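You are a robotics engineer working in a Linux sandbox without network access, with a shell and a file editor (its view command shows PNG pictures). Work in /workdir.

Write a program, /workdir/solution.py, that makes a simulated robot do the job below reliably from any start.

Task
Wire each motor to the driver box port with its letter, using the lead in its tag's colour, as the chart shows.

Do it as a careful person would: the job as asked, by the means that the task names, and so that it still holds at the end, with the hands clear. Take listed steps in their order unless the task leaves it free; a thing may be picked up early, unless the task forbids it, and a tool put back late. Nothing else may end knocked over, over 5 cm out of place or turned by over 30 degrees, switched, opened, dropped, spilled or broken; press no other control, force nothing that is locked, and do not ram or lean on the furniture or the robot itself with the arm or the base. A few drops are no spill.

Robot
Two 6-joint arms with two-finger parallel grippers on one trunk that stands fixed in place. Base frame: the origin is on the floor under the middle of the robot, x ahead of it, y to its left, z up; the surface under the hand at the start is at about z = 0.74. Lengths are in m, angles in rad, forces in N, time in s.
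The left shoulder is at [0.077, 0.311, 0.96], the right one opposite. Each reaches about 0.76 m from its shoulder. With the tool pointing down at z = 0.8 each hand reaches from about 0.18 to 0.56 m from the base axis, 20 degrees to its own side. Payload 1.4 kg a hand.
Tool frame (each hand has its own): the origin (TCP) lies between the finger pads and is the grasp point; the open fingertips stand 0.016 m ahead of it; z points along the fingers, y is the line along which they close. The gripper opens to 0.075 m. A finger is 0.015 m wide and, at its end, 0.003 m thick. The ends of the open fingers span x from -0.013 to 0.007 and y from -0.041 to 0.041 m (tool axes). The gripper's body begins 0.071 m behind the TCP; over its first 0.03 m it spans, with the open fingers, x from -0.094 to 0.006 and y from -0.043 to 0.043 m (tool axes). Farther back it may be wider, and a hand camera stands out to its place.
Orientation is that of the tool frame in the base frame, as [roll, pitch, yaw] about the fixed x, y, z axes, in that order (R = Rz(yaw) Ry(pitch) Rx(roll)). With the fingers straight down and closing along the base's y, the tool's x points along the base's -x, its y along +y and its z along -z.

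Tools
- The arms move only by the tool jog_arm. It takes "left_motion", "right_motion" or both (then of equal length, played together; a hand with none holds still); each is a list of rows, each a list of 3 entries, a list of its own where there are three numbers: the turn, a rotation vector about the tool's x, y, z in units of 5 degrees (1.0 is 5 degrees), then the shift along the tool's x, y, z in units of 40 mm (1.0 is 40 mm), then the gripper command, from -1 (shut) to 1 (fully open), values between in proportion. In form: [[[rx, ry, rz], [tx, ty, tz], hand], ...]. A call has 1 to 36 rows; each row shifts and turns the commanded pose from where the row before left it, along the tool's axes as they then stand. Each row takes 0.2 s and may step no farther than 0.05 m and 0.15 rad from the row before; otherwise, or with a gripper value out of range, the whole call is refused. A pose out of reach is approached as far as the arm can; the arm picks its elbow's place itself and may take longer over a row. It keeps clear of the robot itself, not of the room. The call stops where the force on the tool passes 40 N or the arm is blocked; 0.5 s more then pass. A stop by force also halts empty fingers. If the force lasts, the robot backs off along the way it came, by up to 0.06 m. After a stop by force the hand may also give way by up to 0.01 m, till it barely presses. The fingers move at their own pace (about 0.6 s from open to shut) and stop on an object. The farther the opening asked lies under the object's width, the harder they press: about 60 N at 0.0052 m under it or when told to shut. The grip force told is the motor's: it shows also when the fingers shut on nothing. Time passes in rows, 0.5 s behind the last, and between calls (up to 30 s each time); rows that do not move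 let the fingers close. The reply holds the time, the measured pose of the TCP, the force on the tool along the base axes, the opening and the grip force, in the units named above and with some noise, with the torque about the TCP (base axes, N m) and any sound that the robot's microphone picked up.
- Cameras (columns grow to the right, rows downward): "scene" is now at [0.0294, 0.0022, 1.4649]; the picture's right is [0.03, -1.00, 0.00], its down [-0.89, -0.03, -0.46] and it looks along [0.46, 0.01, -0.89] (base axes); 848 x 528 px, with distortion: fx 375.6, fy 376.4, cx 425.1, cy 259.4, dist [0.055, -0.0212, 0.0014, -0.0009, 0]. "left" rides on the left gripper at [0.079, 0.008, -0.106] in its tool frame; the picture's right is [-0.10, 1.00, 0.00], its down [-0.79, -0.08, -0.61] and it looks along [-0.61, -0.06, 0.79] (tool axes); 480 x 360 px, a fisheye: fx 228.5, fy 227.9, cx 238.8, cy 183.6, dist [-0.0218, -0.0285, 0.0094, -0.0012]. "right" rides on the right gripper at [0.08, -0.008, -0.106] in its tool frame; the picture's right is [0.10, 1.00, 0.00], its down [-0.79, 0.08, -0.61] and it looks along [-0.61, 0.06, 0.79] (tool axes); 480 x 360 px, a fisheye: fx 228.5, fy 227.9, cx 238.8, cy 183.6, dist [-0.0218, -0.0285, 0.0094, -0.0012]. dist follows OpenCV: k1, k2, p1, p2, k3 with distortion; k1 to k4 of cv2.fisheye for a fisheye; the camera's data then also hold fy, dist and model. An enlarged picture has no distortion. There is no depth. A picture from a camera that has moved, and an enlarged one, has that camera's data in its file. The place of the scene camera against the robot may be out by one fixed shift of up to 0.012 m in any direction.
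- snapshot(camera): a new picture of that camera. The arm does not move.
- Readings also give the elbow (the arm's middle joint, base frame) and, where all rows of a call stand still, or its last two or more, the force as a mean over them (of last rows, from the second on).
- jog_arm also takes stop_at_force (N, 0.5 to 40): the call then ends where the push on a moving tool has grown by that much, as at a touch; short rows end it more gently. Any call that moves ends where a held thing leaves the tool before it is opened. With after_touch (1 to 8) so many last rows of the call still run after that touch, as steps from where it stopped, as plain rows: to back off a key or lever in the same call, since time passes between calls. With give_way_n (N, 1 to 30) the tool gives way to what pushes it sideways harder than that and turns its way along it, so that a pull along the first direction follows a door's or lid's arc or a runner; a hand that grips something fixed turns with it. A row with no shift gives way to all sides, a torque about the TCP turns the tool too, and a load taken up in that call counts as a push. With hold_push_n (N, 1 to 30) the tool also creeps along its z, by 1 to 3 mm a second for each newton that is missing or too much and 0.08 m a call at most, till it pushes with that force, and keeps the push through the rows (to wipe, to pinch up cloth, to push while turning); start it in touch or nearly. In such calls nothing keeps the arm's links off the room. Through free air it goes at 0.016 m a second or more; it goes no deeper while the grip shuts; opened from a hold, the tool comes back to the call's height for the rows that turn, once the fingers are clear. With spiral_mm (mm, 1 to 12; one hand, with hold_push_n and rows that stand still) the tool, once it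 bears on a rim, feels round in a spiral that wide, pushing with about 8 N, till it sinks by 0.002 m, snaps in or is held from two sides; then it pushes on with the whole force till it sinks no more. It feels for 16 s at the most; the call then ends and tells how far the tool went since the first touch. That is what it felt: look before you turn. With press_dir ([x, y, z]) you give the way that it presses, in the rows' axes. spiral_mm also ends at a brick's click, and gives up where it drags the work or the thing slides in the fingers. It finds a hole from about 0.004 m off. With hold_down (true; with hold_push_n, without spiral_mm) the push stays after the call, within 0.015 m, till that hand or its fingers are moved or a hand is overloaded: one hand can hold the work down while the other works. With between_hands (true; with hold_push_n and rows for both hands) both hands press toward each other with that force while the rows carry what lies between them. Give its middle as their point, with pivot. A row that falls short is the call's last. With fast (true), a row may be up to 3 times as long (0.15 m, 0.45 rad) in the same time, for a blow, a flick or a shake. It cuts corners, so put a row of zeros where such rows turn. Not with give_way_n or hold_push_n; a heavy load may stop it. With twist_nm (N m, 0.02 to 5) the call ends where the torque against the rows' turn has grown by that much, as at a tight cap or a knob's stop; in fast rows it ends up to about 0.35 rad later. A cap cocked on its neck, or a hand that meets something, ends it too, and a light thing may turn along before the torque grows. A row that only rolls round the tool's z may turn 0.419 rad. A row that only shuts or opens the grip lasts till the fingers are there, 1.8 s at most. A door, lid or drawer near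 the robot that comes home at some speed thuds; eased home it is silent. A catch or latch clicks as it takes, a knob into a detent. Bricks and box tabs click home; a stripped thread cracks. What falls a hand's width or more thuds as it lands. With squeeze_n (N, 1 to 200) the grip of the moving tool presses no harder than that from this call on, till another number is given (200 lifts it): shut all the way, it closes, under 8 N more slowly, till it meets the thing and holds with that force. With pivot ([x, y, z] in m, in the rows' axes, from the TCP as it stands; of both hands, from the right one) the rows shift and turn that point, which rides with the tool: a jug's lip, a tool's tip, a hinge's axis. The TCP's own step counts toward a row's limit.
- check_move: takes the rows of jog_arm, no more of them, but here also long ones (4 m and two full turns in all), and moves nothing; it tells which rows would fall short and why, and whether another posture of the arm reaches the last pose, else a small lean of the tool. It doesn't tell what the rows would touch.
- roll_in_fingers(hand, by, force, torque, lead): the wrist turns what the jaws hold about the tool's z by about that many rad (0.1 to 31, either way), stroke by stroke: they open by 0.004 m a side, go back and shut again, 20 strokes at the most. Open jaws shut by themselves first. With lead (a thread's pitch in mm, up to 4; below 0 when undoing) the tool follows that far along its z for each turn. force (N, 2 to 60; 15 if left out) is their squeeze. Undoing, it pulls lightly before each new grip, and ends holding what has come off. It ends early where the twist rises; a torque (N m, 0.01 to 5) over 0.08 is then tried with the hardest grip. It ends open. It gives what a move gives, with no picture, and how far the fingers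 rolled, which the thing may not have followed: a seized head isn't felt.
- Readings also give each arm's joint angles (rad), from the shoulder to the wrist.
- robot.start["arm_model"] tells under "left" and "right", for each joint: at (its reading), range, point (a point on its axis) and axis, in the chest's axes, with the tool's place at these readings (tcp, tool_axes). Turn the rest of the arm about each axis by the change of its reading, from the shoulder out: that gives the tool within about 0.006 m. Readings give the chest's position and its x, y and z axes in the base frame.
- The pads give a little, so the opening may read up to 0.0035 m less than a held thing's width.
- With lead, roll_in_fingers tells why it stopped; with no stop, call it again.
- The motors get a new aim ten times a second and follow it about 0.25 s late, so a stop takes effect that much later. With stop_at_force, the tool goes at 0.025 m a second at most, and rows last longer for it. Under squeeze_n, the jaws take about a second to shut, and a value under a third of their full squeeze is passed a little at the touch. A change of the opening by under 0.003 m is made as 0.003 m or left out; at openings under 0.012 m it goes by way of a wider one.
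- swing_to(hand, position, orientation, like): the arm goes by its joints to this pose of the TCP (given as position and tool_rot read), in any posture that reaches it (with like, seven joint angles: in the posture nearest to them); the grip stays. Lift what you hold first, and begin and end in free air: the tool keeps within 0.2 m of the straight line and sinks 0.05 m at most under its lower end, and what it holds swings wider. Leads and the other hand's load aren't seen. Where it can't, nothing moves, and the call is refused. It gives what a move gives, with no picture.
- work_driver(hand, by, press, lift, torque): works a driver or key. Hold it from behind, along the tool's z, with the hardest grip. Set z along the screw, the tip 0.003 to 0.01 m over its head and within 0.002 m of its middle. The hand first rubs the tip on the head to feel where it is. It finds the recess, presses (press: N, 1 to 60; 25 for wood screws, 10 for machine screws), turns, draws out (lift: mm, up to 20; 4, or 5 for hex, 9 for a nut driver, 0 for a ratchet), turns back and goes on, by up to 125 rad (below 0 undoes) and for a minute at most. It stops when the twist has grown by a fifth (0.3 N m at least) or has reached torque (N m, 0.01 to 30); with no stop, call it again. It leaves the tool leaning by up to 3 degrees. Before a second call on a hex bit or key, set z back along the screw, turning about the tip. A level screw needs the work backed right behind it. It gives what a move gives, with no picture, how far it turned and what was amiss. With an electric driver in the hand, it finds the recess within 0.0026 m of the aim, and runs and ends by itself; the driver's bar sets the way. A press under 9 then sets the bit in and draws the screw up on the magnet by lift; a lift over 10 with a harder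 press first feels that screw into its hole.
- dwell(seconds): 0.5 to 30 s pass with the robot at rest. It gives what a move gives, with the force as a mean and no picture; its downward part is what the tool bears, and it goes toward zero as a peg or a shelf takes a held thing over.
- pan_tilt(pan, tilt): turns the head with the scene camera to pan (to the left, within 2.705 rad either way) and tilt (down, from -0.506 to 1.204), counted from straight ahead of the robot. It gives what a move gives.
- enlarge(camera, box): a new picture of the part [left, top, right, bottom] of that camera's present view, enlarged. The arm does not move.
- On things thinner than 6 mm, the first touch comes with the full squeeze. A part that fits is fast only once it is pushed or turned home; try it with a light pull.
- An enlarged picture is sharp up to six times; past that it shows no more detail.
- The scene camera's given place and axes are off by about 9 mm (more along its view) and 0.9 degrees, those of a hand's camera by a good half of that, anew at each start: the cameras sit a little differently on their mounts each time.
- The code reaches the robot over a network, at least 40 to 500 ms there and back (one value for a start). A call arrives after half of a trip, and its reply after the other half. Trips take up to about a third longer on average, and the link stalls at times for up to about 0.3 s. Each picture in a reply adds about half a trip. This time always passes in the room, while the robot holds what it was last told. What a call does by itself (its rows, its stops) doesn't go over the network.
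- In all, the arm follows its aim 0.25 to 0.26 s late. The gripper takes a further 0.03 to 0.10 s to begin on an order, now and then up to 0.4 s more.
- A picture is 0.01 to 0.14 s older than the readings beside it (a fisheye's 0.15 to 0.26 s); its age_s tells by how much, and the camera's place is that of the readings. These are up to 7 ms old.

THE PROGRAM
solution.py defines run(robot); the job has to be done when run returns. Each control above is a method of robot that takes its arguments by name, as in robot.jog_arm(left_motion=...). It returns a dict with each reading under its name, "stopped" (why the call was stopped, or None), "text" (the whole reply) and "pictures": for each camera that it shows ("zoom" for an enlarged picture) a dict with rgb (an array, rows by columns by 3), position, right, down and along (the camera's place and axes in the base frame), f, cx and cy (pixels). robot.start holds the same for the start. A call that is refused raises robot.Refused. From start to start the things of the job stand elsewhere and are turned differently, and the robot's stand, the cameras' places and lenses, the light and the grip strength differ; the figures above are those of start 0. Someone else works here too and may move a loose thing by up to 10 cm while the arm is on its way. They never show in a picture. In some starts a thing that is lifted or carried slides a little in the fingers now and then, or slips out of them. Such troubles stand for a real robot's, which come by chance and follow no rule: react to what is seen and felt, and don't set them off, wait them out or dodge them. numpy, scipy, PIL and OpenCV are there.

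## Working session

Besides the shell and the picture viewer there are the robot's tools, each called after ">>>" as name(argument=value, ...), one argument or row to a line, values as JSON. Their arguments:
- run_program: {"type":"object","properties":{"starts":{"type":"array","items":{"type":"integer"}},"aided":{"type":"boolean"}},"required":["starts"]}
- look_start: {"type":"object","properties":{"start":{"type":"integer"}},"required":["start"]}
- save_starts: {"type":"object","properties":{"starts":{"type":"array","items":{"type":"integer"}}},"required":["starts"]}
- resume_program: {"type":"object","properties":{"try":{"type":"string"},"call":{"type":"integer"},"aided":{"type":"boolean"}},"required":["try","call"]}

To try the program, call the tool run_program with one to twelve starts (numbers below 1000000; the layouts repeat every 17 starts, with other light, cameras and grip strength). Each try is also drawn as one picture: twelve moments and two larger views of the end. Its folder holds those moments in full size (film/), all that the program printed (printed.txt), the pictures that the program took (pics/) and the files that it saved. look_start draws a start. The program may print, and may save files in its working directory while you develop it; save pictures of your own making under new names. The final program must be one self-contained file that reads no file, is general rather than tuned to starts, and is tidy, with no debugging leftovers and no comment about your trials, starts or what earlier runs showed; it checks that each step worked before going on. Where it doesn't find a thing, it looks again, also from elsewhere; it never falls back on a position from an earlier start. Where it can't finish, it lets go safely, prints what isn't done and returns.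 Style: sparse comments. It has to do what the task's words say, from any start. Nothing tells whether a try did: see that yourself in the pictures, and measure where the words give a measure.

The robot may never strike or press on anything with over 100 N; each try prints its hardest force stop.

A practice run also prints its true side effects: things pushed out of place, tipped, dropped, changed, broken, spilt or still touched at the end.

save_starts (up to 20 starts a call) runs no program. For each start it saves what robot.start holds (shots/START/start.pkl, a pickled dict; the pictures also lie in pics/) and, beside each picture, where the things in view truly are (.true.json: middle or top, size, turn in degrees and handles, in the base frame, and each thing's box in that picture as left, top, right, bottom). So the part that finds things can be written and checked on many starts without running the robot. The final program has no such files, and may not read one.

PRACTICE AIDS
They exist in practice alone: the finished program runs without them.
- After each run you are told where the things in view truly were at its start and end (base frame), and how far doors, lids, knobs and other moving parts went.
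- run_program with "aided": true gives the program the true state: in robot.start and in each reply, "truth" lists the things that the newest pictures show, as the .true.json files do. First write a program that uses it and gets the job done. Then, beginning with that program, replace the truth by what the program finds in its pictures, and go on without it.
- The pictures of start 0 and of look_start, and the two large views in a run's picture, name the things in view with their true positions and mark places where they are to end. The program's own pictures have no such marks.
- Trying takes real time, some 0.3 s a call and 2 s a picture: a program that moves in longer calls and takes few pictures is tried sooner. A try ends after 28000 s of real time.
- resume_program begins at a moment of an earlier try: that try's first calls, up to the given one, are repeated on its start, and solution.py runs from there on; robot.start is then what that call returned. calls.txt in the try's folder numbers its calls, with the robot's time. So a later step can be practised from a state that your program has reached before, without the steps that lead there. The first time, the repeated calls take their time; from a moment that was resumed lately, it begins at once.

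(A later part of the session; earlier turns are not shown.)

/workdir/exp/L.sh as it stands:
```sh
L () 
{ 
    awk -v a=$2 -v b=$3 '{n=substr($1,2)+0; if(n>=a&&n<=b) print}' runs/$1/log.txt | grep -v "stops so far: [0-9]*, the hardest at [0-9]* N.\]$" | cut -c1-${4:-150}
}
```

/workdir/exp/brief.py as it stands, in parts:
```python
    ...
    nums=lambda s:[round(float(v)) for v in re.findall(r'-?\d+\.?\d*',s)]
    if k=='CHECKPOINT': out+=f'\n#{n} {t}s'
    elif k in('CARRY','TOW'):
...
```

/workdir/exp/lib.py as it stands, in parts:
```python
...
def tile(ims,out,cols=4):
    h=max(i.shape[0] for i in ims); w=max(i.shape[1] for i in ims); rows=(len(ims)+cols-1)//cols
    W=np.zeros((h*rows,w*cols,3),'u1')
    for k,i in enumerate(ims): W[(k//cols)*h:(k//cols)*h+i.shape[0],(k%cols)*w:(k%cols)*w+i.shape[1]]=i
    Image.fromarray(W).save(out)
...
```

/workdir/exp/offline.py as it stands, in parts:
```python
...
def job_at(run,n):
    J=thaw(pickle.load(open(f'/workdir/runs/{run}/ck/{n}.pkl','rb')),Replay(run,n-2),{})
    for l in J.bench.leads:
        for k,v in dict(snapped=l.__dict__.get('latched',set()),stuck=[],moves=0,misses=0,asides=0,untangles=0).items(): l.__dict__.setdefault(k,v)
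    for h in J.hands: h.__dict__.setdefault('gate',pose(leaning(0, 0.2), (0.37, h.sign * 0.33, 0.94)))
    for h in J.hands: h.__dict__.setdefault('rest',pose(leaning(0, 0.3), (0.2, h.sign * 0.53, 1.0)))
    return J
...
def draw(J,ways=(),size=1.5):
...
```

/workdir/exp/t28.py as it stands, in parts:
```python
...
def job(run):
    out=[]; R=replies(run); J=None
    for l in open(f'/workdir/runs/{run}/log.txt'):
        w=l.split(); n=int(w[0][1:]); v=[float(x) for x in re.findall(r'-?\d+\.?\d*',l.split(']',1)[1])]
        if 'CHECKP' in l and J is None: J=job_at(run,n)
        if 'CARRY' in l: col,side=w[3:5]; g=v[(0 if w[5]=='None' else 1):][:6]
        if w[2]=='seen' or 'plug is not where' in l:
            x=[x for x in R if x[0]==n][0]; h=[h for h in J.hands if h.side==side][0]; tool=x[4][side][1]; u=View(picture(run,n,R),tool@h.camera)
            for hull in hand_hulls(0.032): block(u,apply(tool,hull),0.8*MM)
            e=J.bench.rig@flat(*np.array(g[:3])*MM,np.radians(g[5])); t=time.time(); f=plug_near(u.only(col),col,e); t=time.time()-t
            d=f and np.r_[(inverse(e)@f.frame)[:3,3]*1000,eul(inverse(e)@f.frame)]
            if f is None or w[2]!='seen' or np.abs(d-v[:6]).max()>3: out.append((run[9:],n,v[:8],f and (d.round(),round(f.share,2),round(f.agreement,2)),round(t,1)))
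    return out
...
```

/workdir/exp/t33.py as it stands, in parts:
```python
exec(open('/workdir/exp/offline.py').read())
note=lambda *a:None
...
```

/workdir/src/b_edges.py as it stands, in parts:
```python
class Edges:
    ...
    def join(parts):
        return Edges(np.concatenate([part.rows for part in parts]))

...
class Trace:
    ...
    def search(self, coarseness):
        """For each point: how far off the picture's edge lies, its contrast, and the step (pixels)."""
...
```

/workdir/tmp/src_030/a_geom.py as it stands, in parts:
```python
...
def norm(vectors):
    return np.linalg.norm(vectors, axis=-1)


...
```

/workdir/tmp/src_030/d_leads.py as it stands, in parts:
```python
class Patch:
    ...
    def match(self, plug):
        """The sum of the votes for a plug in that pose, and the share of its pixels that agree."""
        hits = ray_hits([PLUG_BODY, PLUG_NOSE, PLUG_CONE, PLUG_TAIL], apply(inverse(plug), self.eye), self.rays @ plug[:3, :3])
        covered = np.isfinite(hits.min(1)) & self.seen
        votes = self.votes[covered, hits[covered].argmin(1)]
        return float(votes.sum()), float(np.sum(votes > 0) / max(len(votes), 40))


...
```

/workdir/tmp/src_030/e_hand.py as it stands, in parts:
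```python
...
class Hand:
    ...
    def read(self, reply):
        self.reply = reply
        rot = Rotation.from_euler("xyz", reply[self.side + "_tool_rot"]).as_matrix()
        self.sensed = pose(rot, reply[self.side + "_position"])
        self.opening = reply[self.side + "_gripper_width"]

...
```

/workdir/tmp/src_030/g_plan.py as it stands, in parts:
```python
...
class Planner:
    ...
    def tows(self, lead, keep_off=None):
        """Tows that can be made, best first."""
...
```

View /workdir/tmp/a.png

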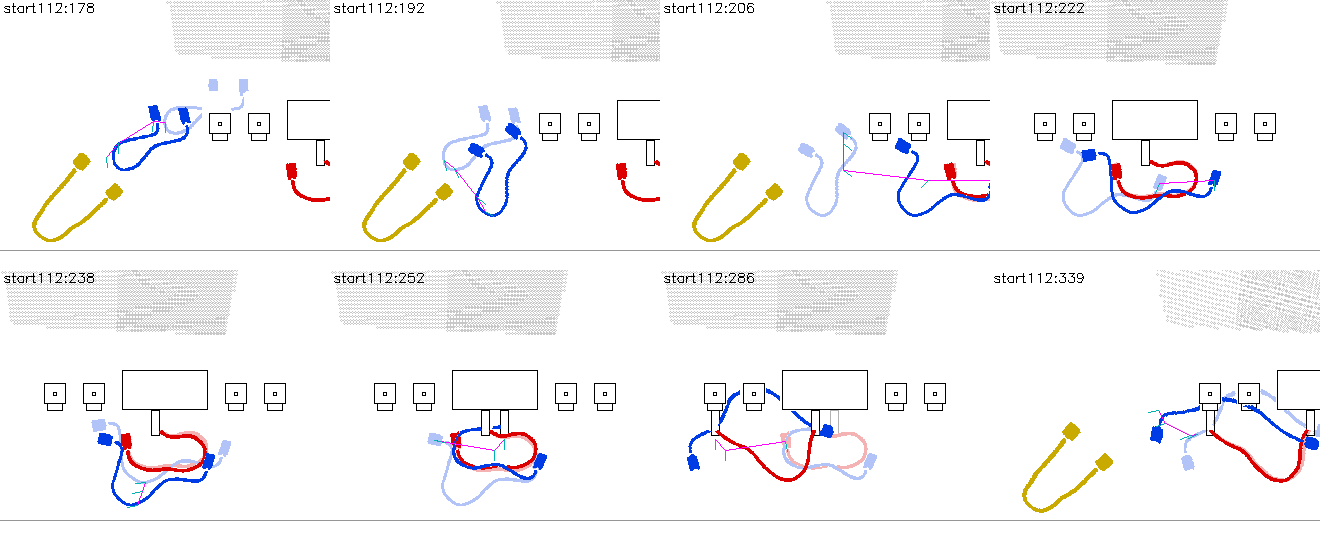

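```bash
cd /workdir && cat exp/offline.py | head -60; cat > exp/t34.py <<'E'
exec(open('/workdir/exp/offline.py').read())
import re
note=lambda *a:None
# t34.py PATTERN run... : state at the checkpoint before the first log line matching PATTERN
pat=sys.argv[1]; ims=[]
for run in sys.argv[2:]:
    ck=None; hit=None
    for l in open(f'/workdir/runs/{run}/log.txt'):
        if 'CHECKPOINT' in l: ck=int(l[1:].split()[0])
        if re.search(pat,l): hit=ck; break
    if hit is None: continue
    J=job_at(run,hit)
    for l in J.bench.leads: l.plugs=[]
    im=np.ascontiguousarray(draw(J,size=2)[120:280,190:470]); cv2.putText(im,run[:3]+run[9:]+':%d'%hit,(3,12),0,0.45,(0,0,0)); ims.append(im)
tile(ims,'tmp/a.png',5)
E
python3 exp/t34.py 'CARRY red \w+ 0.22' $(cd runs; ls -d 030_* 028_* | head -25) >/dev/null 2>&1
```

```text
# offline helpers: load a checkpointed job with its survey pictures
exec(open('/workdir/exp/lib.py').read())
def note(*a): print(*a)
def show(T): return '%s %s'%((T[:3,3]*1000).round(0),eul(T).round(0))
src=open('/workdir/exp/dbg.py').read()
exec(src[src.index('def thaw'):src.index('def checkpoint')])
def picture(run,n,R=None):
    R=R or replies(run); x=[x for x in R if x[0]==n][0]
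    (k,p),=x[3]['cams'].items(); p=dict(p); p['rgb']=cv2.imread(glob.glob(f'/workdir/runs/{run}/p/{n:04d}_*')[0])[...,::-1]; return p
class Replay:
    def __init__(self,run,n): self.run,self.n,self.R=run,n,replies(run)
    Refused=KeyError
    def check_move(self,**k): return {'text':'every row is in reach'}
    def enlarge(self,camera,box): self.n+=1; return {'pictures':{'zoom':picture(self.run,self.n,self.R)}}
    def snapshot(self,camera): self.n+=1; return {'pictures':{camera:picture(self.run,self.n,self.R)}}
def job_at(run,n):
    J=thaw(pickle.load(open(f'/workdir/runs/{run}/ck/{n}.pkl','rb')),Replay(run,n-2),{})
    for l in J.bench.leads:
        for k,v in dict(snapped=l.__dict__.get('latched',set()),stuck=[],moves=0,misses=0,asides=0,untangles=0).items(): l.__dict__.setdefault(k,v)
    for h in J.hands: h.__dict__.setdefault('gate',pose(leaning(0, 0.2), (0.37, h.sign * 0.33, 0.94)))
    for h in J.hands: h.__dict__.setdefault('rest',pose(leaning(0, 0.3), (0.2, h.sign * 0.53, 1.0)))
    return J
RGB={'red':(220,0,0),'yellow':(200,170,0),'green':(0,160,0),'blue':(0,60,230)}
def draw(J,ways=(),size=1.5):
    b=J.bench; im=np.full((int(620/size),int(1320/size),3),255,'u1')
    def P(p): x,y,_=b.local(p); return (int((0.66-y)*1000/size),int((0.32-x)*1000/size))
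    for p in b.chart.data: cv2.circle(im,P(np.r_[p,0.74]),1,(200,200,200))
    for s in b.solids(): cv2.rectangle(im,P(apply(b.rig,s[0])),P(apply(b.rig,s[1])),(0,0,0))
    cv2.line(im,P(apply(b.rig,(-.22,-1,0))),P(apply(b.rig,(-.22,1,0))),(150,150,150))
    for l in b.leads:
        for p in l.points: cv2.circle(im,P(p),0,RGB[l.colour])
        for T in l.plugs: cv2.arrowedLine(im,P(apply(T,(-.02,0,0))),P(apply(T,(.03,0,0))),(0,0,0))
    for way in ways:
        cv2.polylines(im,[np.array([P(T[:3,3]) for T in way])],False,(255,0,255))
        for T in way: cv2.line(im,P(T[:3,3]),P(apply(T,(-.02,0,0))),(0,180,180))
    return im
```

View /workdir/tmp/a.png

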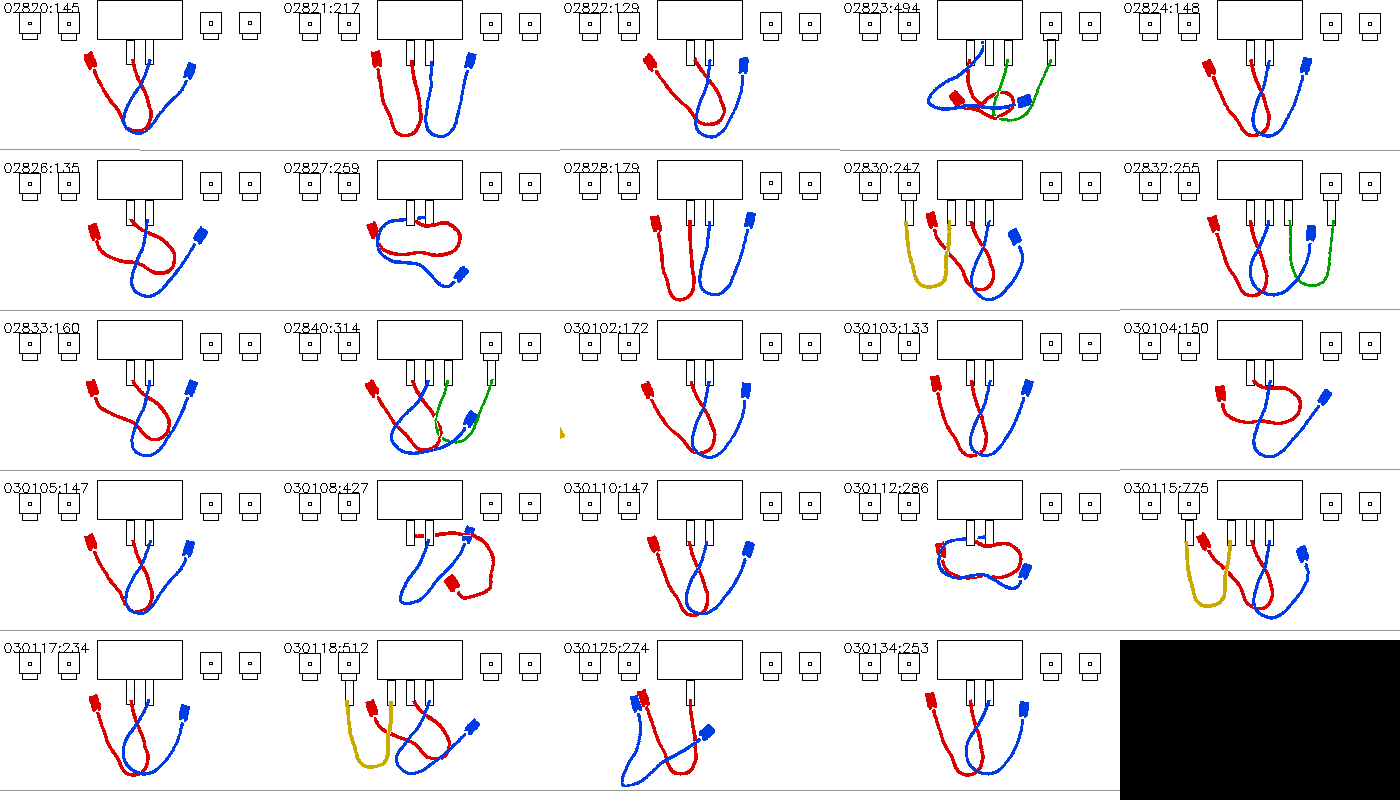

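```bash
cd /workdir && sed -i 's/\[120:280,190:470\]/[120:280,int(os.environ.get("X0",190)):int(os.environ.get("X0",190))+280]/; s/^import re$/import re,os/' exp/t34.py && X0=150 python3 exp/t34.py 'CARRY blue \w+ -0.019' $(cd runs; ls -d 030_* 028_* | head -25) >/dev/null 2>&1
```

```text
(no output)
```

View /workdir/tmp/a.png

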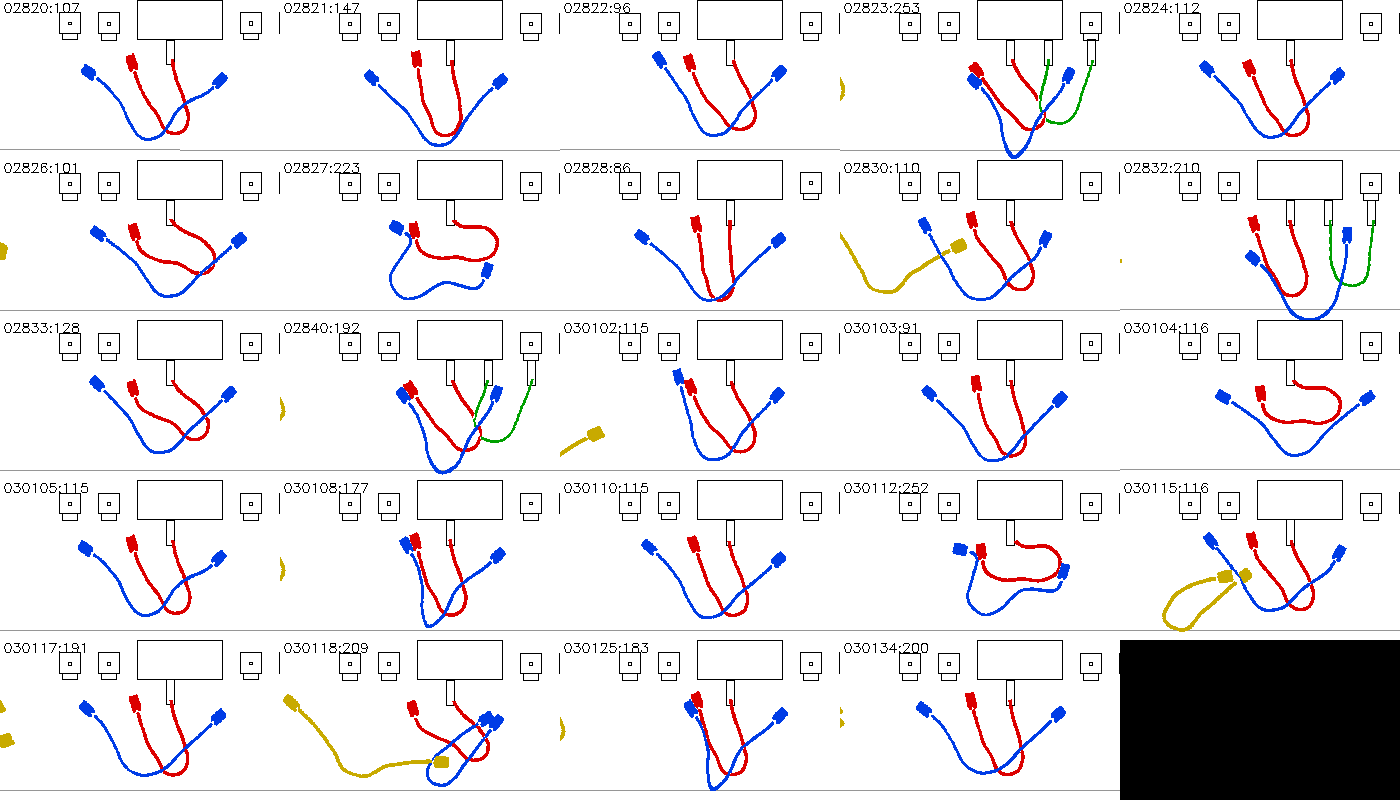

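```bash
cd /workdir && for r in 030_start108 030_start125 030_start102; do N=12 python3 exp/brief.py $r 60 200 | cut -c1-170; done; python3 exp/t14.py 030_start108:128 030_start108:144 030_start108:159 030_start125:148 030_start125:163 030_start102:98 >/dev/null 2>&1
```

```text
030_start108 
#63 77s CARRY red r None (9,-342,-9°)>(-80,-226,25°)
#80 97s CARRY red r None (-86,-167,20°)>(-80,79,45°)
#96 117s CARRY red r 0.019 (-67,-199,-54°)>(-58,19,0°) t(1,0) 11N:0S/-3
#130 153s TOW blue l  (-16,304,-136°)>(-186,304,-135°)
#144 173s CARRY blue l None (1,313,22°)>(-80,-79,-45°)
#177 208s CARRY blue l -0.019 (-53,106,31°)>(-58,-19,0°) 
030_start125 
#64 101s CARRY red r None (13,-341,-11°)>(-80,-225,25°)
#81 128s CARRY red r None (-85,-167,20°)>(-80,79,45°)
#97 154s CARRY red r 0.019 (-65,-200,-55°)>(-58,19,0°) t(0,0) 11N:0S/-2
#135 207s TOW blue l  (-14,305,-140°)>(-184,305,-138°)
#149 233s TOW blue l  (-130,274,143°)>(-168,306,132°)
#163 259s CARRY blue l None (6,279,15°)>(-80,-79,-45°) [174:stopped in row 20 (left hand): the force on the tool passed its limit at 40 N (the reading] !!175 the left arm
#183 291s CARRY blue l -0.019 (-60,98,33°)>(-58,-19,0°) 
030_start102 
#64 74s CARRY red r 0.019 (-64,-168,-45°)>(-58,19,0°) t(1,0) 11N:-2S/-4
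#99 109s CARRY blue l None (89,272,-26°)>(-80,-79,-45°)
#115 130s CARRY blue l -0.019 (-37,122,15°)>(-58,-19,0°) t(0,0) 11N:-1S/-3
#172 178s CARRY red l 0.22 (-63,104,23°)>(-58,220,0°) t(0,0) 11N:-6/-6 15N:-5/-5 
```

```bash
cd /workdir && python3 exp/t14.py 030_start108:130 030_start108:144 030_start108:177 030_start125:135 030_start125:149 030_start125:163 030_start125:183 030_start102:99 >/dev/null 2>&1; . exp/L.sh; L 030_start108 144 178 170
```

```text
[144 173s] CHECKPOINT 144 
[144 173s] plug blue [-27.7 317.5   6.3] [ 1.4  0.1 17.5] 0.74 0.95
[144 173s] plug blue [  1.4 312.6   6.3] [ 3.7 -0.1 22.1] 0.81 0.96
[145 173s] CARRY blue left None [  1.4 312.6   6.5] [ 0.   0.  22.1] [  1.4 312.6  36.5] [ 0.   0.  22.1] [-17.  312.6  41.5] [ 0.   0.  22.1] [-60.  312.6  41.5] [ 0.   
[147 178s]  seen [6.5 4.8 5.7] [-0.7 -0.6 -0.2] 0.91 0.93
[149 179s]  plug 0.91 0.92 [-0.4 -0.5 21.9] miss [-1.5  0.2 17.1]
[154 183s]  plug 0.68 0.79 [ 0.4 -0.1 27.4] miss [ 4.7 -1.1  3.5]
[159 187s]  plug 0.68 0.76 [ 0.1  0.2 31.7] miss [ 7.7 -1.4  3. ]
[164 190s]  plug 0.84 0.78 [-0.7 -0.2 23.8] miss [6.1 0.3 3.5]
[171 196s]   held [-4.7  1.6 -1. ] [3.2 3.5 7.3] 0.92 34 0.0146
[177 208s] CHECKPOINT 177 
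[177 208s] plug blue [-74.  -75.4   6.3] [  0.6   2.9 -46.1] 0.93 0.94
[177 208s] plug blue [-53.3 105.9   6.3] [-2.   0.3 30.8] 0.95 0.96
[178 208s] CARRY blue left -0.019 [-53.3 105.9   6.5] [ 0.   0.  30.8] [-53.3 105.9  36.5] [ 0.   0.  30.8] [-80.   1.  55.] [0. 0. 0.] [-58. -19.  36.] [0. 0. 0.]
```

View /workdir/tmp/a.png

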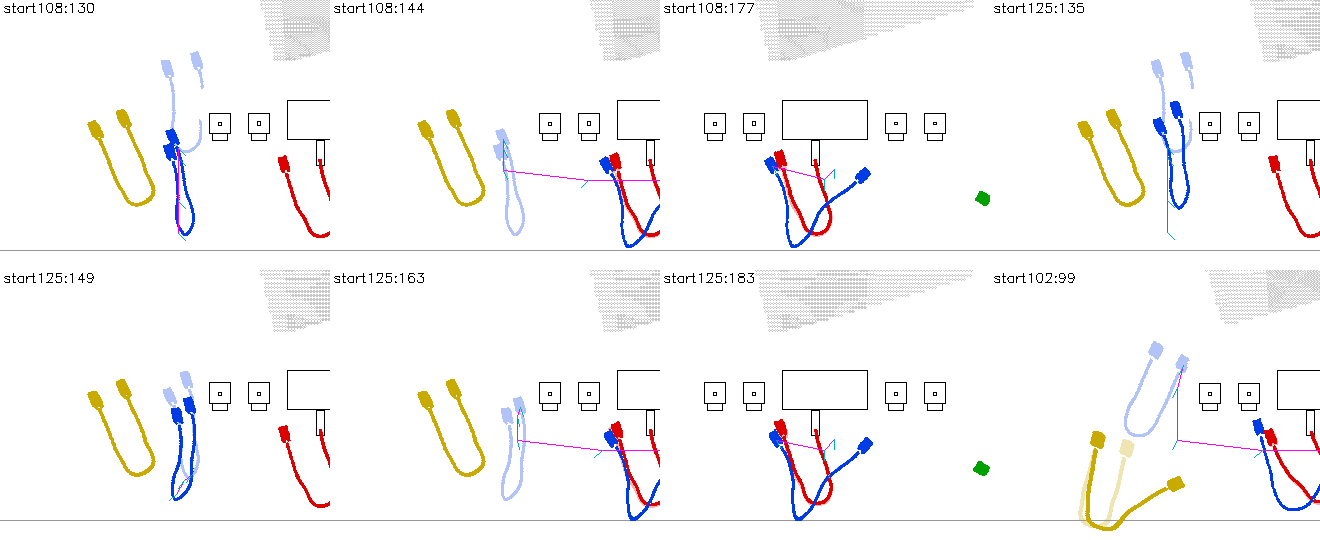

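```bash
cd /workdir && for r in 030_start108 030_start125; do N=9 python3 exp/brief.py $r 177 440 | cut -c1-170; done; python3 - <<'E'
import re,glob,collections,subprocess
st=collections.defaultdict(list)
for d in sorted(glob.glob('/workdir/runs/0[23][0789]_start*')):
    run=d.split('/')[-1]
    if run[:3]<'027': continue
    cur=None
    for l in open(d+'/log.txt'):
        m=re.match(r'\[(\d+) \S+ CARRY (\w+) (\w+) (\S+)',l)
        if m: cur=[m[2],m[3][0],m[4][:6],0]; 
        if m and m[4]!='None': st[(cur[0],cur[2],cur[1])].append(cur)
        if cur and ' touched ' in l: cur[3]+=1
for k in sorted(st): print(k,''.join(str(c[3]) for c in st[k]))
E
```

```text
030_start108 
#177 208s CARRY blue l -0.019 (-53,106,31°)>(-58,-19,0°) !!201 the fingers do not get around the blue plug 
#204 233s CARRY blue l -0.019 (-53,106,30°)>(-58,-19,0°) !!228 the fingers do not get around the blue plug 
#231 258s TOW blue l  (-195,73,-166°)>(-204,24,-147°)
#249 280s CARRY blue l -0.019 (-74,95,39°)>(-58,-19,0°) t(-4,0) 11N:-14/-34 t(-3,0) 11N:-12/-27 t(-2,-2) 11N:-10/-28 t(-2,-2) 11N:-8/-9 15N:-6/-9 19N:-6/-8 23N:-3S/-5
#359 389s TOW red r  (-93,-24,-105°)>(-179,-172,-73°)
#373 412s CARRY red l None (-132,-90,50°)>(-80,220,0°) !!379 the red plug is no longer between the fingers 
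#382 424s CARRY red l None (-132,-90,50°)>(-80,220,0°) !!407 the fingers do not get around the red plug 
#410 449s TOW red l  (-150,-114,107°)>(-198,-97,63°) !!420 the fingers missed the red cable  ...(1 more)
030_start125 
#183 291s CARRY blue l -0.019 (-60,98,33°)>(-58,-19,0°) !!207 the fingers do not get around the blue plug 
#210 327s TOW blue l  (-213,43,127°)>(-205,92,109°)
#232 358s CARRY blue l -0.019 (-43,101,19°)>(-58,-19,0°) !!242 the blue plug is no longer between the fingers 
#245 378s CARRY blue l -0.019 (-52,114,22°)>(-58,-19,0°) !!255 the blue plug is no longer between the fingers 
#258 398s TOW blue l  (-217,91,121°)>(-209,140,103°)
#274 426s CARRY red l 0.22 (-39,113,20°)>(-58,220,0°) !!298 the fingers do not get around the red plug 
#301 460s CARRY red l 0.22 (-39,112,19°)>(-58,220,0°) !!325 the fingers do not get around the red plug 
#328 494s TOW red l  (-104,90,-162°)>(-96,42,-128°) ...(3 more)
('blue', '-0.019', 'l') 1011111111113110011111110041110002
('blue', '-0.019', 'r') 1131111341111111124
('blue', '-0.22', 'r') 1111111111111111111111601110111111110111111
('green', '-0.057', 'r') 1111111111111111111111110111111114111111121
('green', '-0.142', 'r') 1111111021111111311111111111111111111111111
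('red', '0.019', 'l') 1111
('red', '0.019', 'r') 11111211111131111111113201111111111211112
('red', '0.22', 'l') 111111111111211110011111111011111111111000201113110011
('yellow', '0.057', 'l') 111000121500111111111131231111111120111000111661111111111116111111111
('yellow', '0.1420', 'l') 12111111111111111111111211111111111111
('yellow', '0.1420', 'r') 13
```

```bash
cd /workdir && python3 - <<'E'
import re,glob
for R in ('028','029','030'):
    print(R)
    out=[]
    for d in sorted(glob.glob(f'/workdir/runs/{R}_start*')):
        cab=None
        for l in open(d+'/log.txt'):
            if ' cable ' in l and 'SETB' not in l: cab=[round(float(v)) for v in re.findall(r'-?\d+\.?\d*',l.split('cable')[1])]
            if 'gripped' in l:
                v=[float(x) for x in re.findall(r'-?\d+\.?\d*(?:e-?\d+)?',l.split('gripped')[1])]
                out.append('%s:%s o%.1f(%d,%d,%d)'%(d.split('start')[1],l[1:].split()[0],v[0]*1000,v[1],v[2],v[3]))
    print('  '.join(out))
E
grep -h "left the\|slipp\|leaves" runs/030_start*/log.txt runs/028_start*/log.txt | cut -c1-200 | head
```

```text
028
20:23 o1.6(-4,0,0)  20:85 o1.9(-1,0,1)  21:24 o1.9(0,1,-1)  22:24 o2.1(-2,-1,0)  23:24 o1.9(-2,-6,0)  23:38 o1.9(-2,-2,0)  23:218 o1.1(-2,-3,0)  23:231 o1.4(-3,9,0)  23:369 o1.6(-1,-8,-1)  23:452 o2.7(-1,-2,5)  23:464 o2.4(0,-4,2)  23:476 o1.6(-3,-5,5)  23:488 o2.4(-2,-6,2)  23:587 o2.4(-2,7,5)  23:617 o0.0(-1,-11,1)  23:631 o3.2(0,-9,5)  23:746 o0.0(-2,3,4)  24:24 o2.0(0,2,0)  24:89 o2.0(-1,1,0)  26:23 o2.2(0,0,0)  27:24 o1.6(-3,0,0)  27:37 o1.6(-2,-1,0)  27:50 o1.9(-4,-2,1)  27:79 o2.0(-2,1,0)  27:133 o2.0(-2,3,0)  27:146 o2.0(-5,2,0)  27:159 o2.2(-1,8,0)  27:204 o0.9(-5,-10,-3)  27:217 o2.4(-4,6,-3)  30:24 o1.9(-2,-4,0)  30:104 o1.9(0,-3,2)  32:25 o1.2(-3,-2,1)  32:38 o2.0(-1,6,-1)  32:175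 o1.8(-3,2,0)  32:188 o2.0(-5,7,0)  33:25 o2.3(0,2,0)  33:38 o2.1(-3,-2,1)  33:103 o2.1(-1,4,1)  40:24 o2.0(0,-2,0)  40:38 o2.0(-2,-1,0)  40:169 o1.7(-3,-3,0)  40:253 o2.0(-1,10,-1)  40:515 o1.7(-1,4,5)  40:683 o2.0(-3,0,6)  40:725 o1.7(-4,3,2)  40:738 o1.0(-4,2,2)
029
15:25 o1.7(-4,0,1)  15:100 o1.9(-2,0,1)  15:180 o1.9(-2,4,0)  23:24 o1.9(-2,-6,0)  23:53 o2.4(-3,-8,0)  23:154 o2.2(-2,-2,0)  23:167 o1.1(-2,-3,0)  23:180 o1.6(-2,11,0)  23:359 o1.9(-3,-7,4)  23:372 o2.2(-2,-8,4)  32:25 o1.2(-1,-2,0)  32:38 o2.0(-1,8,-1)  32:133 o1.8(-1,5,0)  40:40 o2.0(-1,0,0)  40:87 o6.1(-2,-1,-1)  40:179 o1.0(-5,-3,0)  49:25 o1.6(-2,-2,0)  49:122 o2.0(-2,3,0)  6:40 o1.9(0,0,-1)  6:87 o2.1(-2,-3,0)  6:156 o1.4(-3,-4,-1)
030
102:25 o1.5(1,7,0)  104:25 o1.9(-2,1,-4)  104:41 o1.8(-3,-1,-2)  105:24 o1.5(-2,0,-1)  105:93 o1.5(-1,0,0)  108:41 o1.9(0,0,-1)  108:138 o1.5(-2,-2,-2)  108:243 o1.9(0,-1,-2)  108:367 o1.9(0,-3,2)  108:420 o0.0(2,-27,-4)  108:489 o0.0(-1,-28,-2)  108:603 o0.0(3,0,2)  108:868 o2.8(0,2,5)  108:881 o1.9(-2,-1,0)  108:911 o1.9(0,-2,5)  108:943 o1.9(0,-1,3)  108:956 o1.2(0,-2,4)  108:969 o1.5(0,-2,3)  108:999 o1.9(0,0,3)  108:1040 o1.5(0,-2,3)  110:78 o1.1(-1,0,0)  110:92 o1.5(0,-1,-1)  112:26 o1.4(-1,0,0)  112:40 o2.2(-2,0,-1)  112:54 o1.8(-1,-1,0)  112:68 o1.4(0,0,0)  112:99 o1.4(0,0,-1)  112:172 o1.8(-2,4,0)  112:186 o2.2(-1,-1,0)  112:200 o2.2(0,0,0)  112:246 o2.5(-3,-1,-3)  112:346 o1.4(-1,0,-1)  112:374 o1.8(1,0,2)  112:387 o0.0(0,0,2)  115:25 o2.2(-2,1,-1)  115:110 o1.5(0,-2,2)  115:537 o0.0(-5,-6,0)  117:26 o1.2(-1,-1,0)  117:130 o1.9(-1,4,-1)  118:26 o2.0(0,-1,-1)  118:40 o2.3(0,-2,-1)  118:60 o1.6(-4,-4,0)  118:129 o2.0(-3,1,0)  118:168 o2.0(-4,3,0)  125:41 o2.0(1,-3,-2)  125:143 o1.8(-1,-1,-3)  125:157 o2.0(-2,2,-2)  125:226 o2.2(-2,1,-3)  125:268 o2.2(-1,0,-2)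  125:336 o1.8(-1,-3,-2)  134:26 o2.0(0,0,0)  134:146 o1.2(-2,0,-1)
```

```bash
cd /workdir && python3 - <<'E'
import re,glob,numpy as np,collections
rows=collections.defaultdict(list)
for d in sorted(glob.glob('/workdir/runs/0[23][0789]_start*')):
    run=d.split('/')[-1]
    if run[:3]<'027': continue
    plugs=collections.defaultdict(list); pend={}; tows=collections.Counter(); seen=set()
    for l in open(d+'/log.txt'):
        if 'CHECKPOINT' in l: plugs=collections.defaultdict(list)
        m=re.match(r'\[(\d+) \S+ plug (\w+) \[([^\]]*)\]',l)
        if m: plugs[m[2]].append(np.array(m[3].split(),float)[:2])
        m=re.match(r'\[(\d+) \S+ (CARRY|TOW) (\w+) (\w+) (\S+)',l)
        if m:
            c=m[3]; P=plugs[c]
            if c in pend:
                d0,other,tgt,sock,nt=pend.pop(c)
                if P:
                    o=max(P,key=lambda p:np.linalg.norm(p-tgt))
                    rows[c].append((d0,np.linalg.norm(o-tgt),np.linalg.norm(o-other),nt))
            if m[2]=='TOW': tows[c]+=1
            if m[2]=='CARRY' and len(P)>=2 and c not in seen:
                seen.add(c)
                v=[np.array(g.split(),float) for g in re.findall(r'\[([-\d\. ]+)\]',l)]
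                P=P[-2:]; other=max(P,key=lambda p:np.linalg.norm(p-v[0][:2]))
                tgt=v[-2][:2]+(np.array([45,0]) if m[5]!='None' else 0)
                pend[c]=(np.linalg.norm(P[0]-P[1]),other,tgt,m[5],tows[c])
for c in rows:
    print(c,' '.join('%d>%d%s'%(a,b,'t'*n) for a,b,mv,n in sorted(rows[c]) if mv>40))
E
```

```text
red 36>271 37>296 38>278 38>246t 45>227t 51>234t 53>227t 59>252t 59>245 59>221 59>247 59>261 59>230 60>255 60>232 61>181 61>211 61>206 63>247t 63>213 63>255t 63>285 64>226t 65>227t 68>281tt 68>223tt 73>242t 73>263tt 74>250t 75>239t 77>256t 77>225t 83>280t 84>234tt 98>230tt 103>226ttt
blue 29>186t 32>177tt 35>215t 36>139tt 38>189tt 44>191t 56>215t 59>214 59>225 59>288 59>301 59>259 59>261 59>285 59>291 59>241 59>205 59>229 59>298 59>265 60>254 60>280 60>309 60>265 60>272 60>224 61>237 62>209 64>211 66>196 66>236t 70>271t 71>259t 75>256t 76>264t 79>266t 81>268t 81>261t 82>202tt 84>270t 86>210tt
yellow 27>185t 34>189t 36>199tt 36>113 40>350tt 46>228 52>183t 56>192t 58>232 59>225 59>238 59>225 59>203 59>220 59>223 59>224 59>218 59>219 60>224 60>230 60>222 60>194 60>228 67>180t 68>211t 77>230t 84>239t 88>241t 90>229t 92>234tt 94>223t 110>223t 177>213 214>219 268>206 269>213 300>193tt
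green 35>81tt 36>223 39>218 42>220 46>219 58>193 59>226 59>225 59>225 59>220 59>199 59>209 60>223 60>219 60>210 60>235 60>226 60>214 60>198 60>190 60>207 60>222 68>224t 78>224t 78>226t 80>226t 82>228t 106>234tt 174>232tt 183>230t 184>208t 186>226t 190>220t 267>217tt
```

```bash
cd /workdir && python3 - <<'E'
import re,glob,numpy as np,collections
good=[];bad=[]
for d in sorted(glob.glob('/workdir/runs/0[23][0789]_start*')):
    run=d.split('/')[-1]
    if run[:3]<'027': continue
    cur=None; L=[]
    for l in open(d+'/log.txt'):
        m=re.match(r'\[(\d+) \S+ CARRY (\w+) (\w+) (\S+)',l)
        if m: cur=dict(n=run[:3]+'_'+run[9:]+':'+m[1],c=m[2][0]+m[3][0]+m[4][:5],tries=[],held=None); L.append(cur)
        if not cur: continue
        nums=lambda s:[float(v) for v in re.findall(r'-?\d+\.?\d*(?:e-?\d+)?',s)]
        if '  held [' in l: cur['held']=nums(l.split('held')[1])
        if ' touched ' in l: cur['tries'].append([cur['held'],nums(l.split('touched')[1])[:3],[]])
        if ' pushed ' in l: cur['tries'][-1][2].append('%d%s'%(round(nums(l.split('pushed')[1])[0]),'S'*l.strip().endswith('True')))
    for c in L:
        T=c['tries']
        if len(T)==1 and T[0][2] and T[0][2][-1].endswith('S'): good.append(T[0][0][:9]+T[0][1])
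        elif T: bad.append(c)
g=np.array(good); np.set_printoptions(precision=1,suppress=True,linewidth=150)
print(len(g)); print(np.percentile(g*[1,1,1,1,1,1,1,1,1000,1,1,1],[1,10,50,90,99],axis=0))
for c in bad:
    h=c['tries'][0][0]
    print(c['n'],c['c'],'h(%d,%d,%d|%d,%d,%d)'%tuple(np.round(h[:6])),'%.2f o%.1f'%(h[6],h[8]*1000),' '.join('t(%d,%d,%d)%s'%(*np.round(t[1]),'/'.join(t[2])) for t in c['tries'][:3]),len(c['tries']))
E
```

```text
Traceback (most recent call last):
  File "<stdin>", line 17, in <module>
TypeError: 'NoneType' object is not subscriptable
```

```bash
cd /workdir && cat > exp/t35.py <<'E'
import re,glob,sys,numpy as np,collections
# t35.py RUN...: held pose and touches of the insertions that did not go at once
good=[];bad=[]
for d in sorted(f for r in sys.argv[1:] for f in glob.glob(f'/workdir/runs/{r}_start*')):
    run=d.split('/')[-1]
    cur=None; L=[]
    for l in open(d+'/log.txt'):
        m=re.match(r'\[(\d+) \S+ CARRY (\w+) (\w+) (\S+)',l)
        if m: cur=dict(n=run[:3]+'_'+run[9:]+':'+m[1],c=m[2][0]+m[3][0]+m[4][:5],tries=[],held=None); L.append(cur)
        if not cur: continue
        nums=lambda s:[float(v) for v in re.findall(r'-?\d+\.?\d*(?:e-?\d+)?',s)]
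        if '  held [' in l: cur['held']=nums(l.split('held')[1])
        if ' touched ' in l: cur['tries'].append([cur['held'],nums(l.split('touched')[1])[:3],[]])
        if ' pushed ' in l: cur['tries'][-1][2].append('%d%s'%(round(nums(l.split('pushed')[1])[0]),'S'*l.strip().endswith('True')))
    for c in L:
        T=c['tries']
        if not T or T[0][0] is None: continue
        if len(T)==1 and T[0][2] and T[0][2][-1].endswith('S'): good.append(T[0][0][:9]+T[0][1])
        else: bad.append(c)
g=np.array(good); np.set_printoptions(precision=1,suppress=True,linewidth=150)
print(len(g)); print(np.percentile(g*[1,1,1,1,1,1,1,1,1000,1,1,1],[1,10,50,90,99],axis=0))
for c in bad:
    h=c['tries'][0][0]
    print(c['n'],c['c'],'h(%d,%d,%d|%d,%d,%d)'%tuple(np.round(h[:6])),'%.2f o%.1f'%(h[6],h[8]*1000),' '.join('t(%d,%d,%d)%s'%(*np.round(t[1]),'/'.join(t[2])) for t in c['tries'][:3]),len(c['tries']))
E
python3 exp/t35.py 027 028 029 030
```

```text
304
[[ -5.3  -0.6  -1.3  -3.5  -4.9  -2.7   0.9  30.1  14.6 -11.9  -1.3  -1.2]
 [ -3.9  -0.4  -0.4  -2.   -1.1  -1.7   0.9  34.   14.6  -9.7  -0.9  -0.5]
 [ -1.8  -0.    0.5  -0.2  -0.1  -0.1   1.   36.5  14.8  -7.6   0.    0.1]
 [  0.4   0.3   1.3   1.4   0.6   1.7   1.   38.7  15.   -5.8   0.7   0.7]
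 [  2.1   0.6   1.8   3.6   3.1   2.7   1.   39.   15.1  -4.7   1.3   1.1]]
027_1:247 yl0.142 h(-2,0,0|2,-1,-2) 0.90 o14.8 t(-8,1,-4)-8 t(-8,-1,1)-1S 2
027_11:113 br-0.01 h(-3,0,2|-2,1,-1) 1.00 o15.0 t(-14,0,-8)-14 t(-14,-1,-3)-14 t(-12,0,0)-6S 3
027_12:228 yl0.057 h(0,0,0|-1,-2,0) 1.00 o15.1 t(-8,0,-3)-8 t(-8,1,0)-3S 2
027_13:46 rr0.019 h(-2,0,0|-1,0,-2) 1.00 o14.8 t(-12,0,-3)-12 t(-6,-1,0)-1S 2
027_14:220 yl0.057 h(-1,1,0|4,1,3) 0.97 o14.7 t(-9,1,-2)-10 t(-10,0,-1)-10 t(-7,0,-2)-8 5
027_15:422 gr-0.14 h(-3,0,1|-6,-2,0) 1.00 o14.6 t(-8,-2,-3)-8 t(-9,0,0)-7/-7/-7/-3 2
028_20:146 rl0.22 h(-2,0,0|0,0,-1) 0.90 o14.7 t(-8,2,-2)-9 t(-10,0,0)-3S 2
028_21:48 rr0.019 h(-1,0,1|-2,-1,-1) 1.00 o15.0 t(-6,1,-1)-7 t(-6,1,-1)-7 t(-7,-1,-2)-3/-1/0S 3
028_21:148 br-0.01 h(-2,0,0|-3,0,0) 1.00 o14.7 t(-8,-1,-4)-8 t(-7,0,-3)-8 t(-7,-1,-1)0S 3
028_23:131 gr-0.14 h(-1,0,1|0,-1,2) 0.90 o15.1 t(-7,-2,-1)-8 t(-8,0,-1)-7 t(-7,0,-1)0S 3
028_23:254 br-0.01 h(3,0,0|0,-1,0) 1.00 o15.1 t(-8,12,5)-7 t(-8,2,-2)-6 t(-5,1,0)-7 4
028_23:495 rl0.22 h(-1,0,-4|4,-1,-2) 0.91 o14.9 t(-6,-1,-1)-3/-3/-3/1 1
028_27:332 yl0.057 h(-1,0,1|3,0,2) 1.00 o14.7 t(-6,-1,0)-6 t(-7,2,-3)-7 t(-6,0,-1)-3/2S 3
028_28:87 bl-0.01 h(-2,0,1|-1,0,-1) 0.97 o15.0 t(-8,2,-4)-8 t(-8,2,-1)-8 t(-8,-1,-1)-4/-1S 3
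028_30:143 yl0.057 h(-1,1,1|3,1,3) 1.00 o14.6 t(-8,-1,-1)-8/-8 t(-7,1,0)-2/0S 2
028_32:320 yl0.057 h(3,-1,0|0,-1,-2) 0.95 o14.8 t(-6,2,-1)-6 t(-8,0,-5)-5 t(-6,0,-1)-4/0S 3
028_40:347 br-0.22 h(1,0,1|-1,0,1) 0.87 o15.0 t(-9,16,-4)-9 t(-10,11,-5)-10 t(-9,8,-6)-10 6
028_40:538 rr0.019 h(-2,0,1|0,0,1) 0.90 o14.6 t(-8,0,0)-4 t(-14,0,-3)-14 t(-7,0,-1)0S 3
028_40:612 gr-0.05 h(-12,-1,0|-3,26,-3) 0.77 o14.6 t(-15,-2,-10)-14 1
029_15:124 rr0.019 h(-2,0,0|-1,0,0) 0.92 o14.6 t(-7,-2,-3)-9 t(-7,0,0)-1S 2
029_32:335 yl0.142 h(0,0,0|0,0,-2) 0.90 o14.6 t(-8,1,-2)-9 t(-8,0,0)-3S 2
030_102:249 yl0.057 h(1,0,1|1,-1,0) 1.00 o14.8 t(-6,1,-2)-6 t(-6,0,0)-2/1S 2
030_104:296 gr-0.05 h(0,0,-2|0,-7,1) 1.00 o14.7 t(-6,-1,0)-2 t(-6,-1,0)-3 t(-6,0,-1)-2 4
030_108:250 bl-0.01 h(-1,0,0|3,-1,-1) 1.00 o14.9 t(-9,-4,0)-14 t(-14,-3,0)-12 t(-12,-2,-2)-10 4
030_108:781 rl0.22 h(0,1,-2|1,3,5) 1.00 o14.6 t(-5,0,-1)-5 t(-5,0,-1)-4 2
030_112:106 rr0.019 h(-2,0,0|-1,0,-1) 1.00 o14.8 t(-7,-2,-4)-7 t(-8,0,0)0S 2
030_112:429 yr0.142 h(-2,0,-1|-4,0,0) 0.97 o14.8 t(-8,1,-3)-9 t(-8,2,-2)-8 t(-7,0,-1)-4/0S 3
030_115:151 yl0.057 h(-3,0,-2|2,13,2) 0.88 o15.0 t(-3,0,0)-3 t(-5,2,-1)-2 t(-5,3,-1)-2 6
030_115:301 yl0.057 h(1,1,0|3,3,7) 0.89 o14.7 t(-4,0,0)-5 t(-4,2,-1)-2/0/1/1 t(-5,-1,-2)-6 6
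030_115:776 rl0.22 h(-3,1,0|2,5,4) 0.94 o14.7 t(-9,1,-1)-9/-10/-9/-10 t(-8,0,-1)-8/-8/-7/-7 t(-8,1,-1)-6/-5/-4/-1S 3
030_118:210 br-0.01 h(3,0,-4|-1,-2,0) 1.00 o14.8 t(-6,-2,-2)-7 t(-7,0,0)-3/1S 2
030_118:279 yl0.057 h(1,2,-3|3,4,10) 0.86 o14.8 t(-4,0,1)-4 t(-4,0,1)-3 t(-4,0,0)-5 6
030_125:451 gr-0.05 h(0,0,0|0,-2,2) 0.97 o14.7 t(-6,-1,-3)-7 t(-6,0,0)-2/2S 2
030_125:560 br-0.01 h(3,-1,-1|-3,0,-10) 0.86 o15.0 t(-4,3,-2)-3 t(-5,1,0)-1 t(-6,2,-1)-6 4
030_134:81 rr0.019 h(0,0,0|0,-1,1) 1.00 o14.8 t(-6,-1,-2)-4 t(-6,0,-1)-2/1S 2
030_134:201 bl-0.01 h(-1,0,1|2,0,-2) 1.00 o14.8 t(-8,1,-3)-8 t(-7,0,0)0S 2
```

```bash
cd /workdir && cat exp/t18.py; . exp/L.sh; L 030_start118 278 315 150; L 030_start115 300 335 150
```

```text
exec(open('/workdir/exp/offline.py').read())
# t18.py run:call ... : overlay of the rig model on a hand picture, at the pose the program settled on
ims=[]
for a in sys.argv[1:]:
    run,n=a.split(':'); n=int(n); R=replies(run)
    ck=max(c for c in (int(f.split('/')[-1][:-4]) for f in glob.glob(f'/workdir/runs/{run}/ck/*.pkl')) if c<n); J=job_at(run,ck)
    x=[x for x in R if x[0]==n][0]; nxt=[x for x in R if x[0]>n][0]; side=x[2]['camera']; h=[h for h in J.hands if h.side==side][0]
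    v=View(picture(run,n,R),nxt[4][side][1]@h.camera)
    im=overlay(v,J.bench.model,J.bench.rig,gain=1.2,scale=1.1); cv2.putText(im,a[4:],(3,15),0,0.5,(255,255,0)); ims.append(im)
tile(ims,'tmp/a.png',2)
[278 330s] CHECKPOINT 278 
[278 330s] plug yellow [-142.    28.9    6.3] [  0.5  -1.9 -84.6] 0.93 0.97
[278 330s] plug yellow [-52.6 315.9   6.4] [-1.7  0.8 43.4] 1.00 0.99
[279 330s] CARRY yellow left 0.057 [-142.    28.9    6.5] [  0.    0.  -84.6] [-142.    28.9   36.5] [  0.    0.  -84.6] [-58.  57.  36.] [0. 0. 0.]
[281 337s]  seen [ 3.1 -2.6  5.5] [ 0.1 -0.8  1.6] 1.00 0.97
[283 338s]  plug 0.98 0.93 [  0.5  -0.3 -83.1] miss [ 0.9  1.7 19.3]
[288 342s]  plug 0.98 0.95 [  0.2  -2.5 -83. ] miss [3.3 1.4 2.6]
[293 345s]  plug 1.00 0.90 [ -0.   -2.6 -81.7] miss [4.  0.9 2.1]
[298 349s]  plug 1.00 0.90 [  0.   -2.3 -80.8] miss [4.4 0.1 2.1]
[305 355s]   held [-0.4  0.1 -2.2] [-0.4  5.1  0.8] 1.00 27 0.0148
[307 358s]  wide rig 0.80 472
[308 358s]  rig 0.75 83 [0.2 0.1 0.1] moved at socket [ 0.5 -0.  -0. ]
[308 358s]   offset [-15.2  14.9  -1. ] [-2.1  0.8  2.4]
[308 358s]   held [ 0.8  1.9 -2.5] [2.4 4.6 9.1] 0.87 33 0.0148
[308 358s]   place [-43.1   4.    0.1] [3.  0.1 7.6] 
[311 361s]  rig 0.42 38 [0.3 0.1 0.1] moved at socket [-2.7  1.8  3.1]
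[311 361s]   offset [-12.6  11.4  -5.1] [-3.9 -0.3  1.5]
[311 361s]   held [ 0.8  2.2 -2.6] [ 3.2  4.5 10. ] 0.86 32 0.0148
[311 361s]   place [-18.3  -2.2  -2.2] [ 1.4 -1.   2.8] 
[312 362s]   near [-16.2  -0.8  -1. ] [-16.2  -0.7  -0.9] [ 0.2  0.2 -0.2] 
[314 363s]  rig 0.42 41 [0.2 0.1 0.1] moved at socket [ 3.1 -0.2 -1.2]
[314 363s]   offset [-15.3   9.9  -2.2] [-5.6  1.7  0.3]
[314 363s]   near [-18.7   0.3   0.3] [-18.7  -0.2   1. ] [1.1 2.3 1.8] 
[300 316s] CHECKPOINT 300 
[300 316s] plug yellow [-66.3 157.6   6.3] [ 3.   0.5 12.9] 1.00 0.99
[300 316s] plug yellow [-82.9  59.4   6.3] [ 3.4  0.6 -4.4] 1.00 0.99
[301 316s] CARRY yellow left 0.057 [-82.9  59.4   6.5] [ 0.   0.  -4.4] [-82.9  59.4  36.5] [ 0.   0.  -4.4] [-58.  57.  36.] [0. 0. 0.]
[303 323s]  seen [ 0.4  0.4 -0.9] [ 0.8 -1.2  0.5] 1.00 0.97
[305 324s]  plug 1.00 0.95 [ 0.1 -0.9 -4.3] miss [ 0.3  1.9 17.8]
[310 328s]  plug 1.00 0.91 [ 0.2 -1.  -4.5] miss [ 1.  -0.9  2.5]
[315 331s]  plug 1.00 0.94 [ 0.2 -0.9 -4.5] miss [ 2.1 -1.   1.9]
[318 334s]   held [-2.1  0.6  0.2] [1.1 3.8 3.1] 0.84 31 0.0147
[320 335s]  wide rig 0.74 419
[321 335s]  rig 0.72 56 [0.2 0.1 0.1] moved at socket [ 0.8 -0.1 -0.1]
[321 335s]   offset [ 9.5 -3.3 -1.1] [-1.4  0.9  0.4]
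[321 335s]   held [ 0.2  1.2 -0.2] [3.3 3.4 6.3] 0.89 33 0.0147
[321 335s]   place [-43.9  -0.9   3.3] [2.  0.9 3.3] 
[324 337s]  rig 0.65 66 [0.2 0.1 0.1] moved at socket [-1.7  0.5  0.3]
[324 337s]   offset [11.2 -2.9 -1.2] [-0.5  1.2  0.8]
[324 337s]   held [ 0.8  1.3 -0.3] [2.9 3.2 6.8] 0.89 34 0.0147
[324 337s]   place [-20.1   1.1  -3.2] [-0.7  0.4  0. ] 
[325 339s]   near [-15.9  -2.4   1.1] [-15.9  -2.5   1.1] [-0.3  0.2  0.2] 
[327 340s]  rig 0.71 65 [0.2 0.1 0.1] moved at socket [ 1.3 -0.1  0.5]
[327 340s]   offset [ 9.8 -3.2 -2. ] [-0.8  0.8  0.5]
[327 340s]   near [-15.3  -0.1   0.9] [-15.3  -0.3   0.8] [-0.1 -0.3  0.7] 
[329 340s]  rig 0.68 71 [0.2 0.1 0.1] moved at socket [-0.3  0.1  0.2]
[329 340s]   offset [10.1 -3.4 -2.2] [-0.8  0.8  0.5]
[329 340s]   near [-12.9   1.2  -0.7] [-12.9   1.1  -0.6] [-0.2  0.   0.4] 
[331 342s]  rig 0.67 72 [0.2 0.1 0.1] moved at socket [-0.2 -0.3 -0.3]
[331 342s]   offset [10.3 -3.  -1.9] [-0.9  0.8  0.6]
[331 342s]   near [-11.3   0.2   0.3] [-11.3   0.1   0.3] [-0.2  0.   0.3] 
[332 343s]   touched [-4.5  0.4  0.1] 
[333 347s]   pushed [-4.7  0.1 -0.2] 11 None  False
[334 348s]   pulled [-19.4   4.8 -12.1]
```

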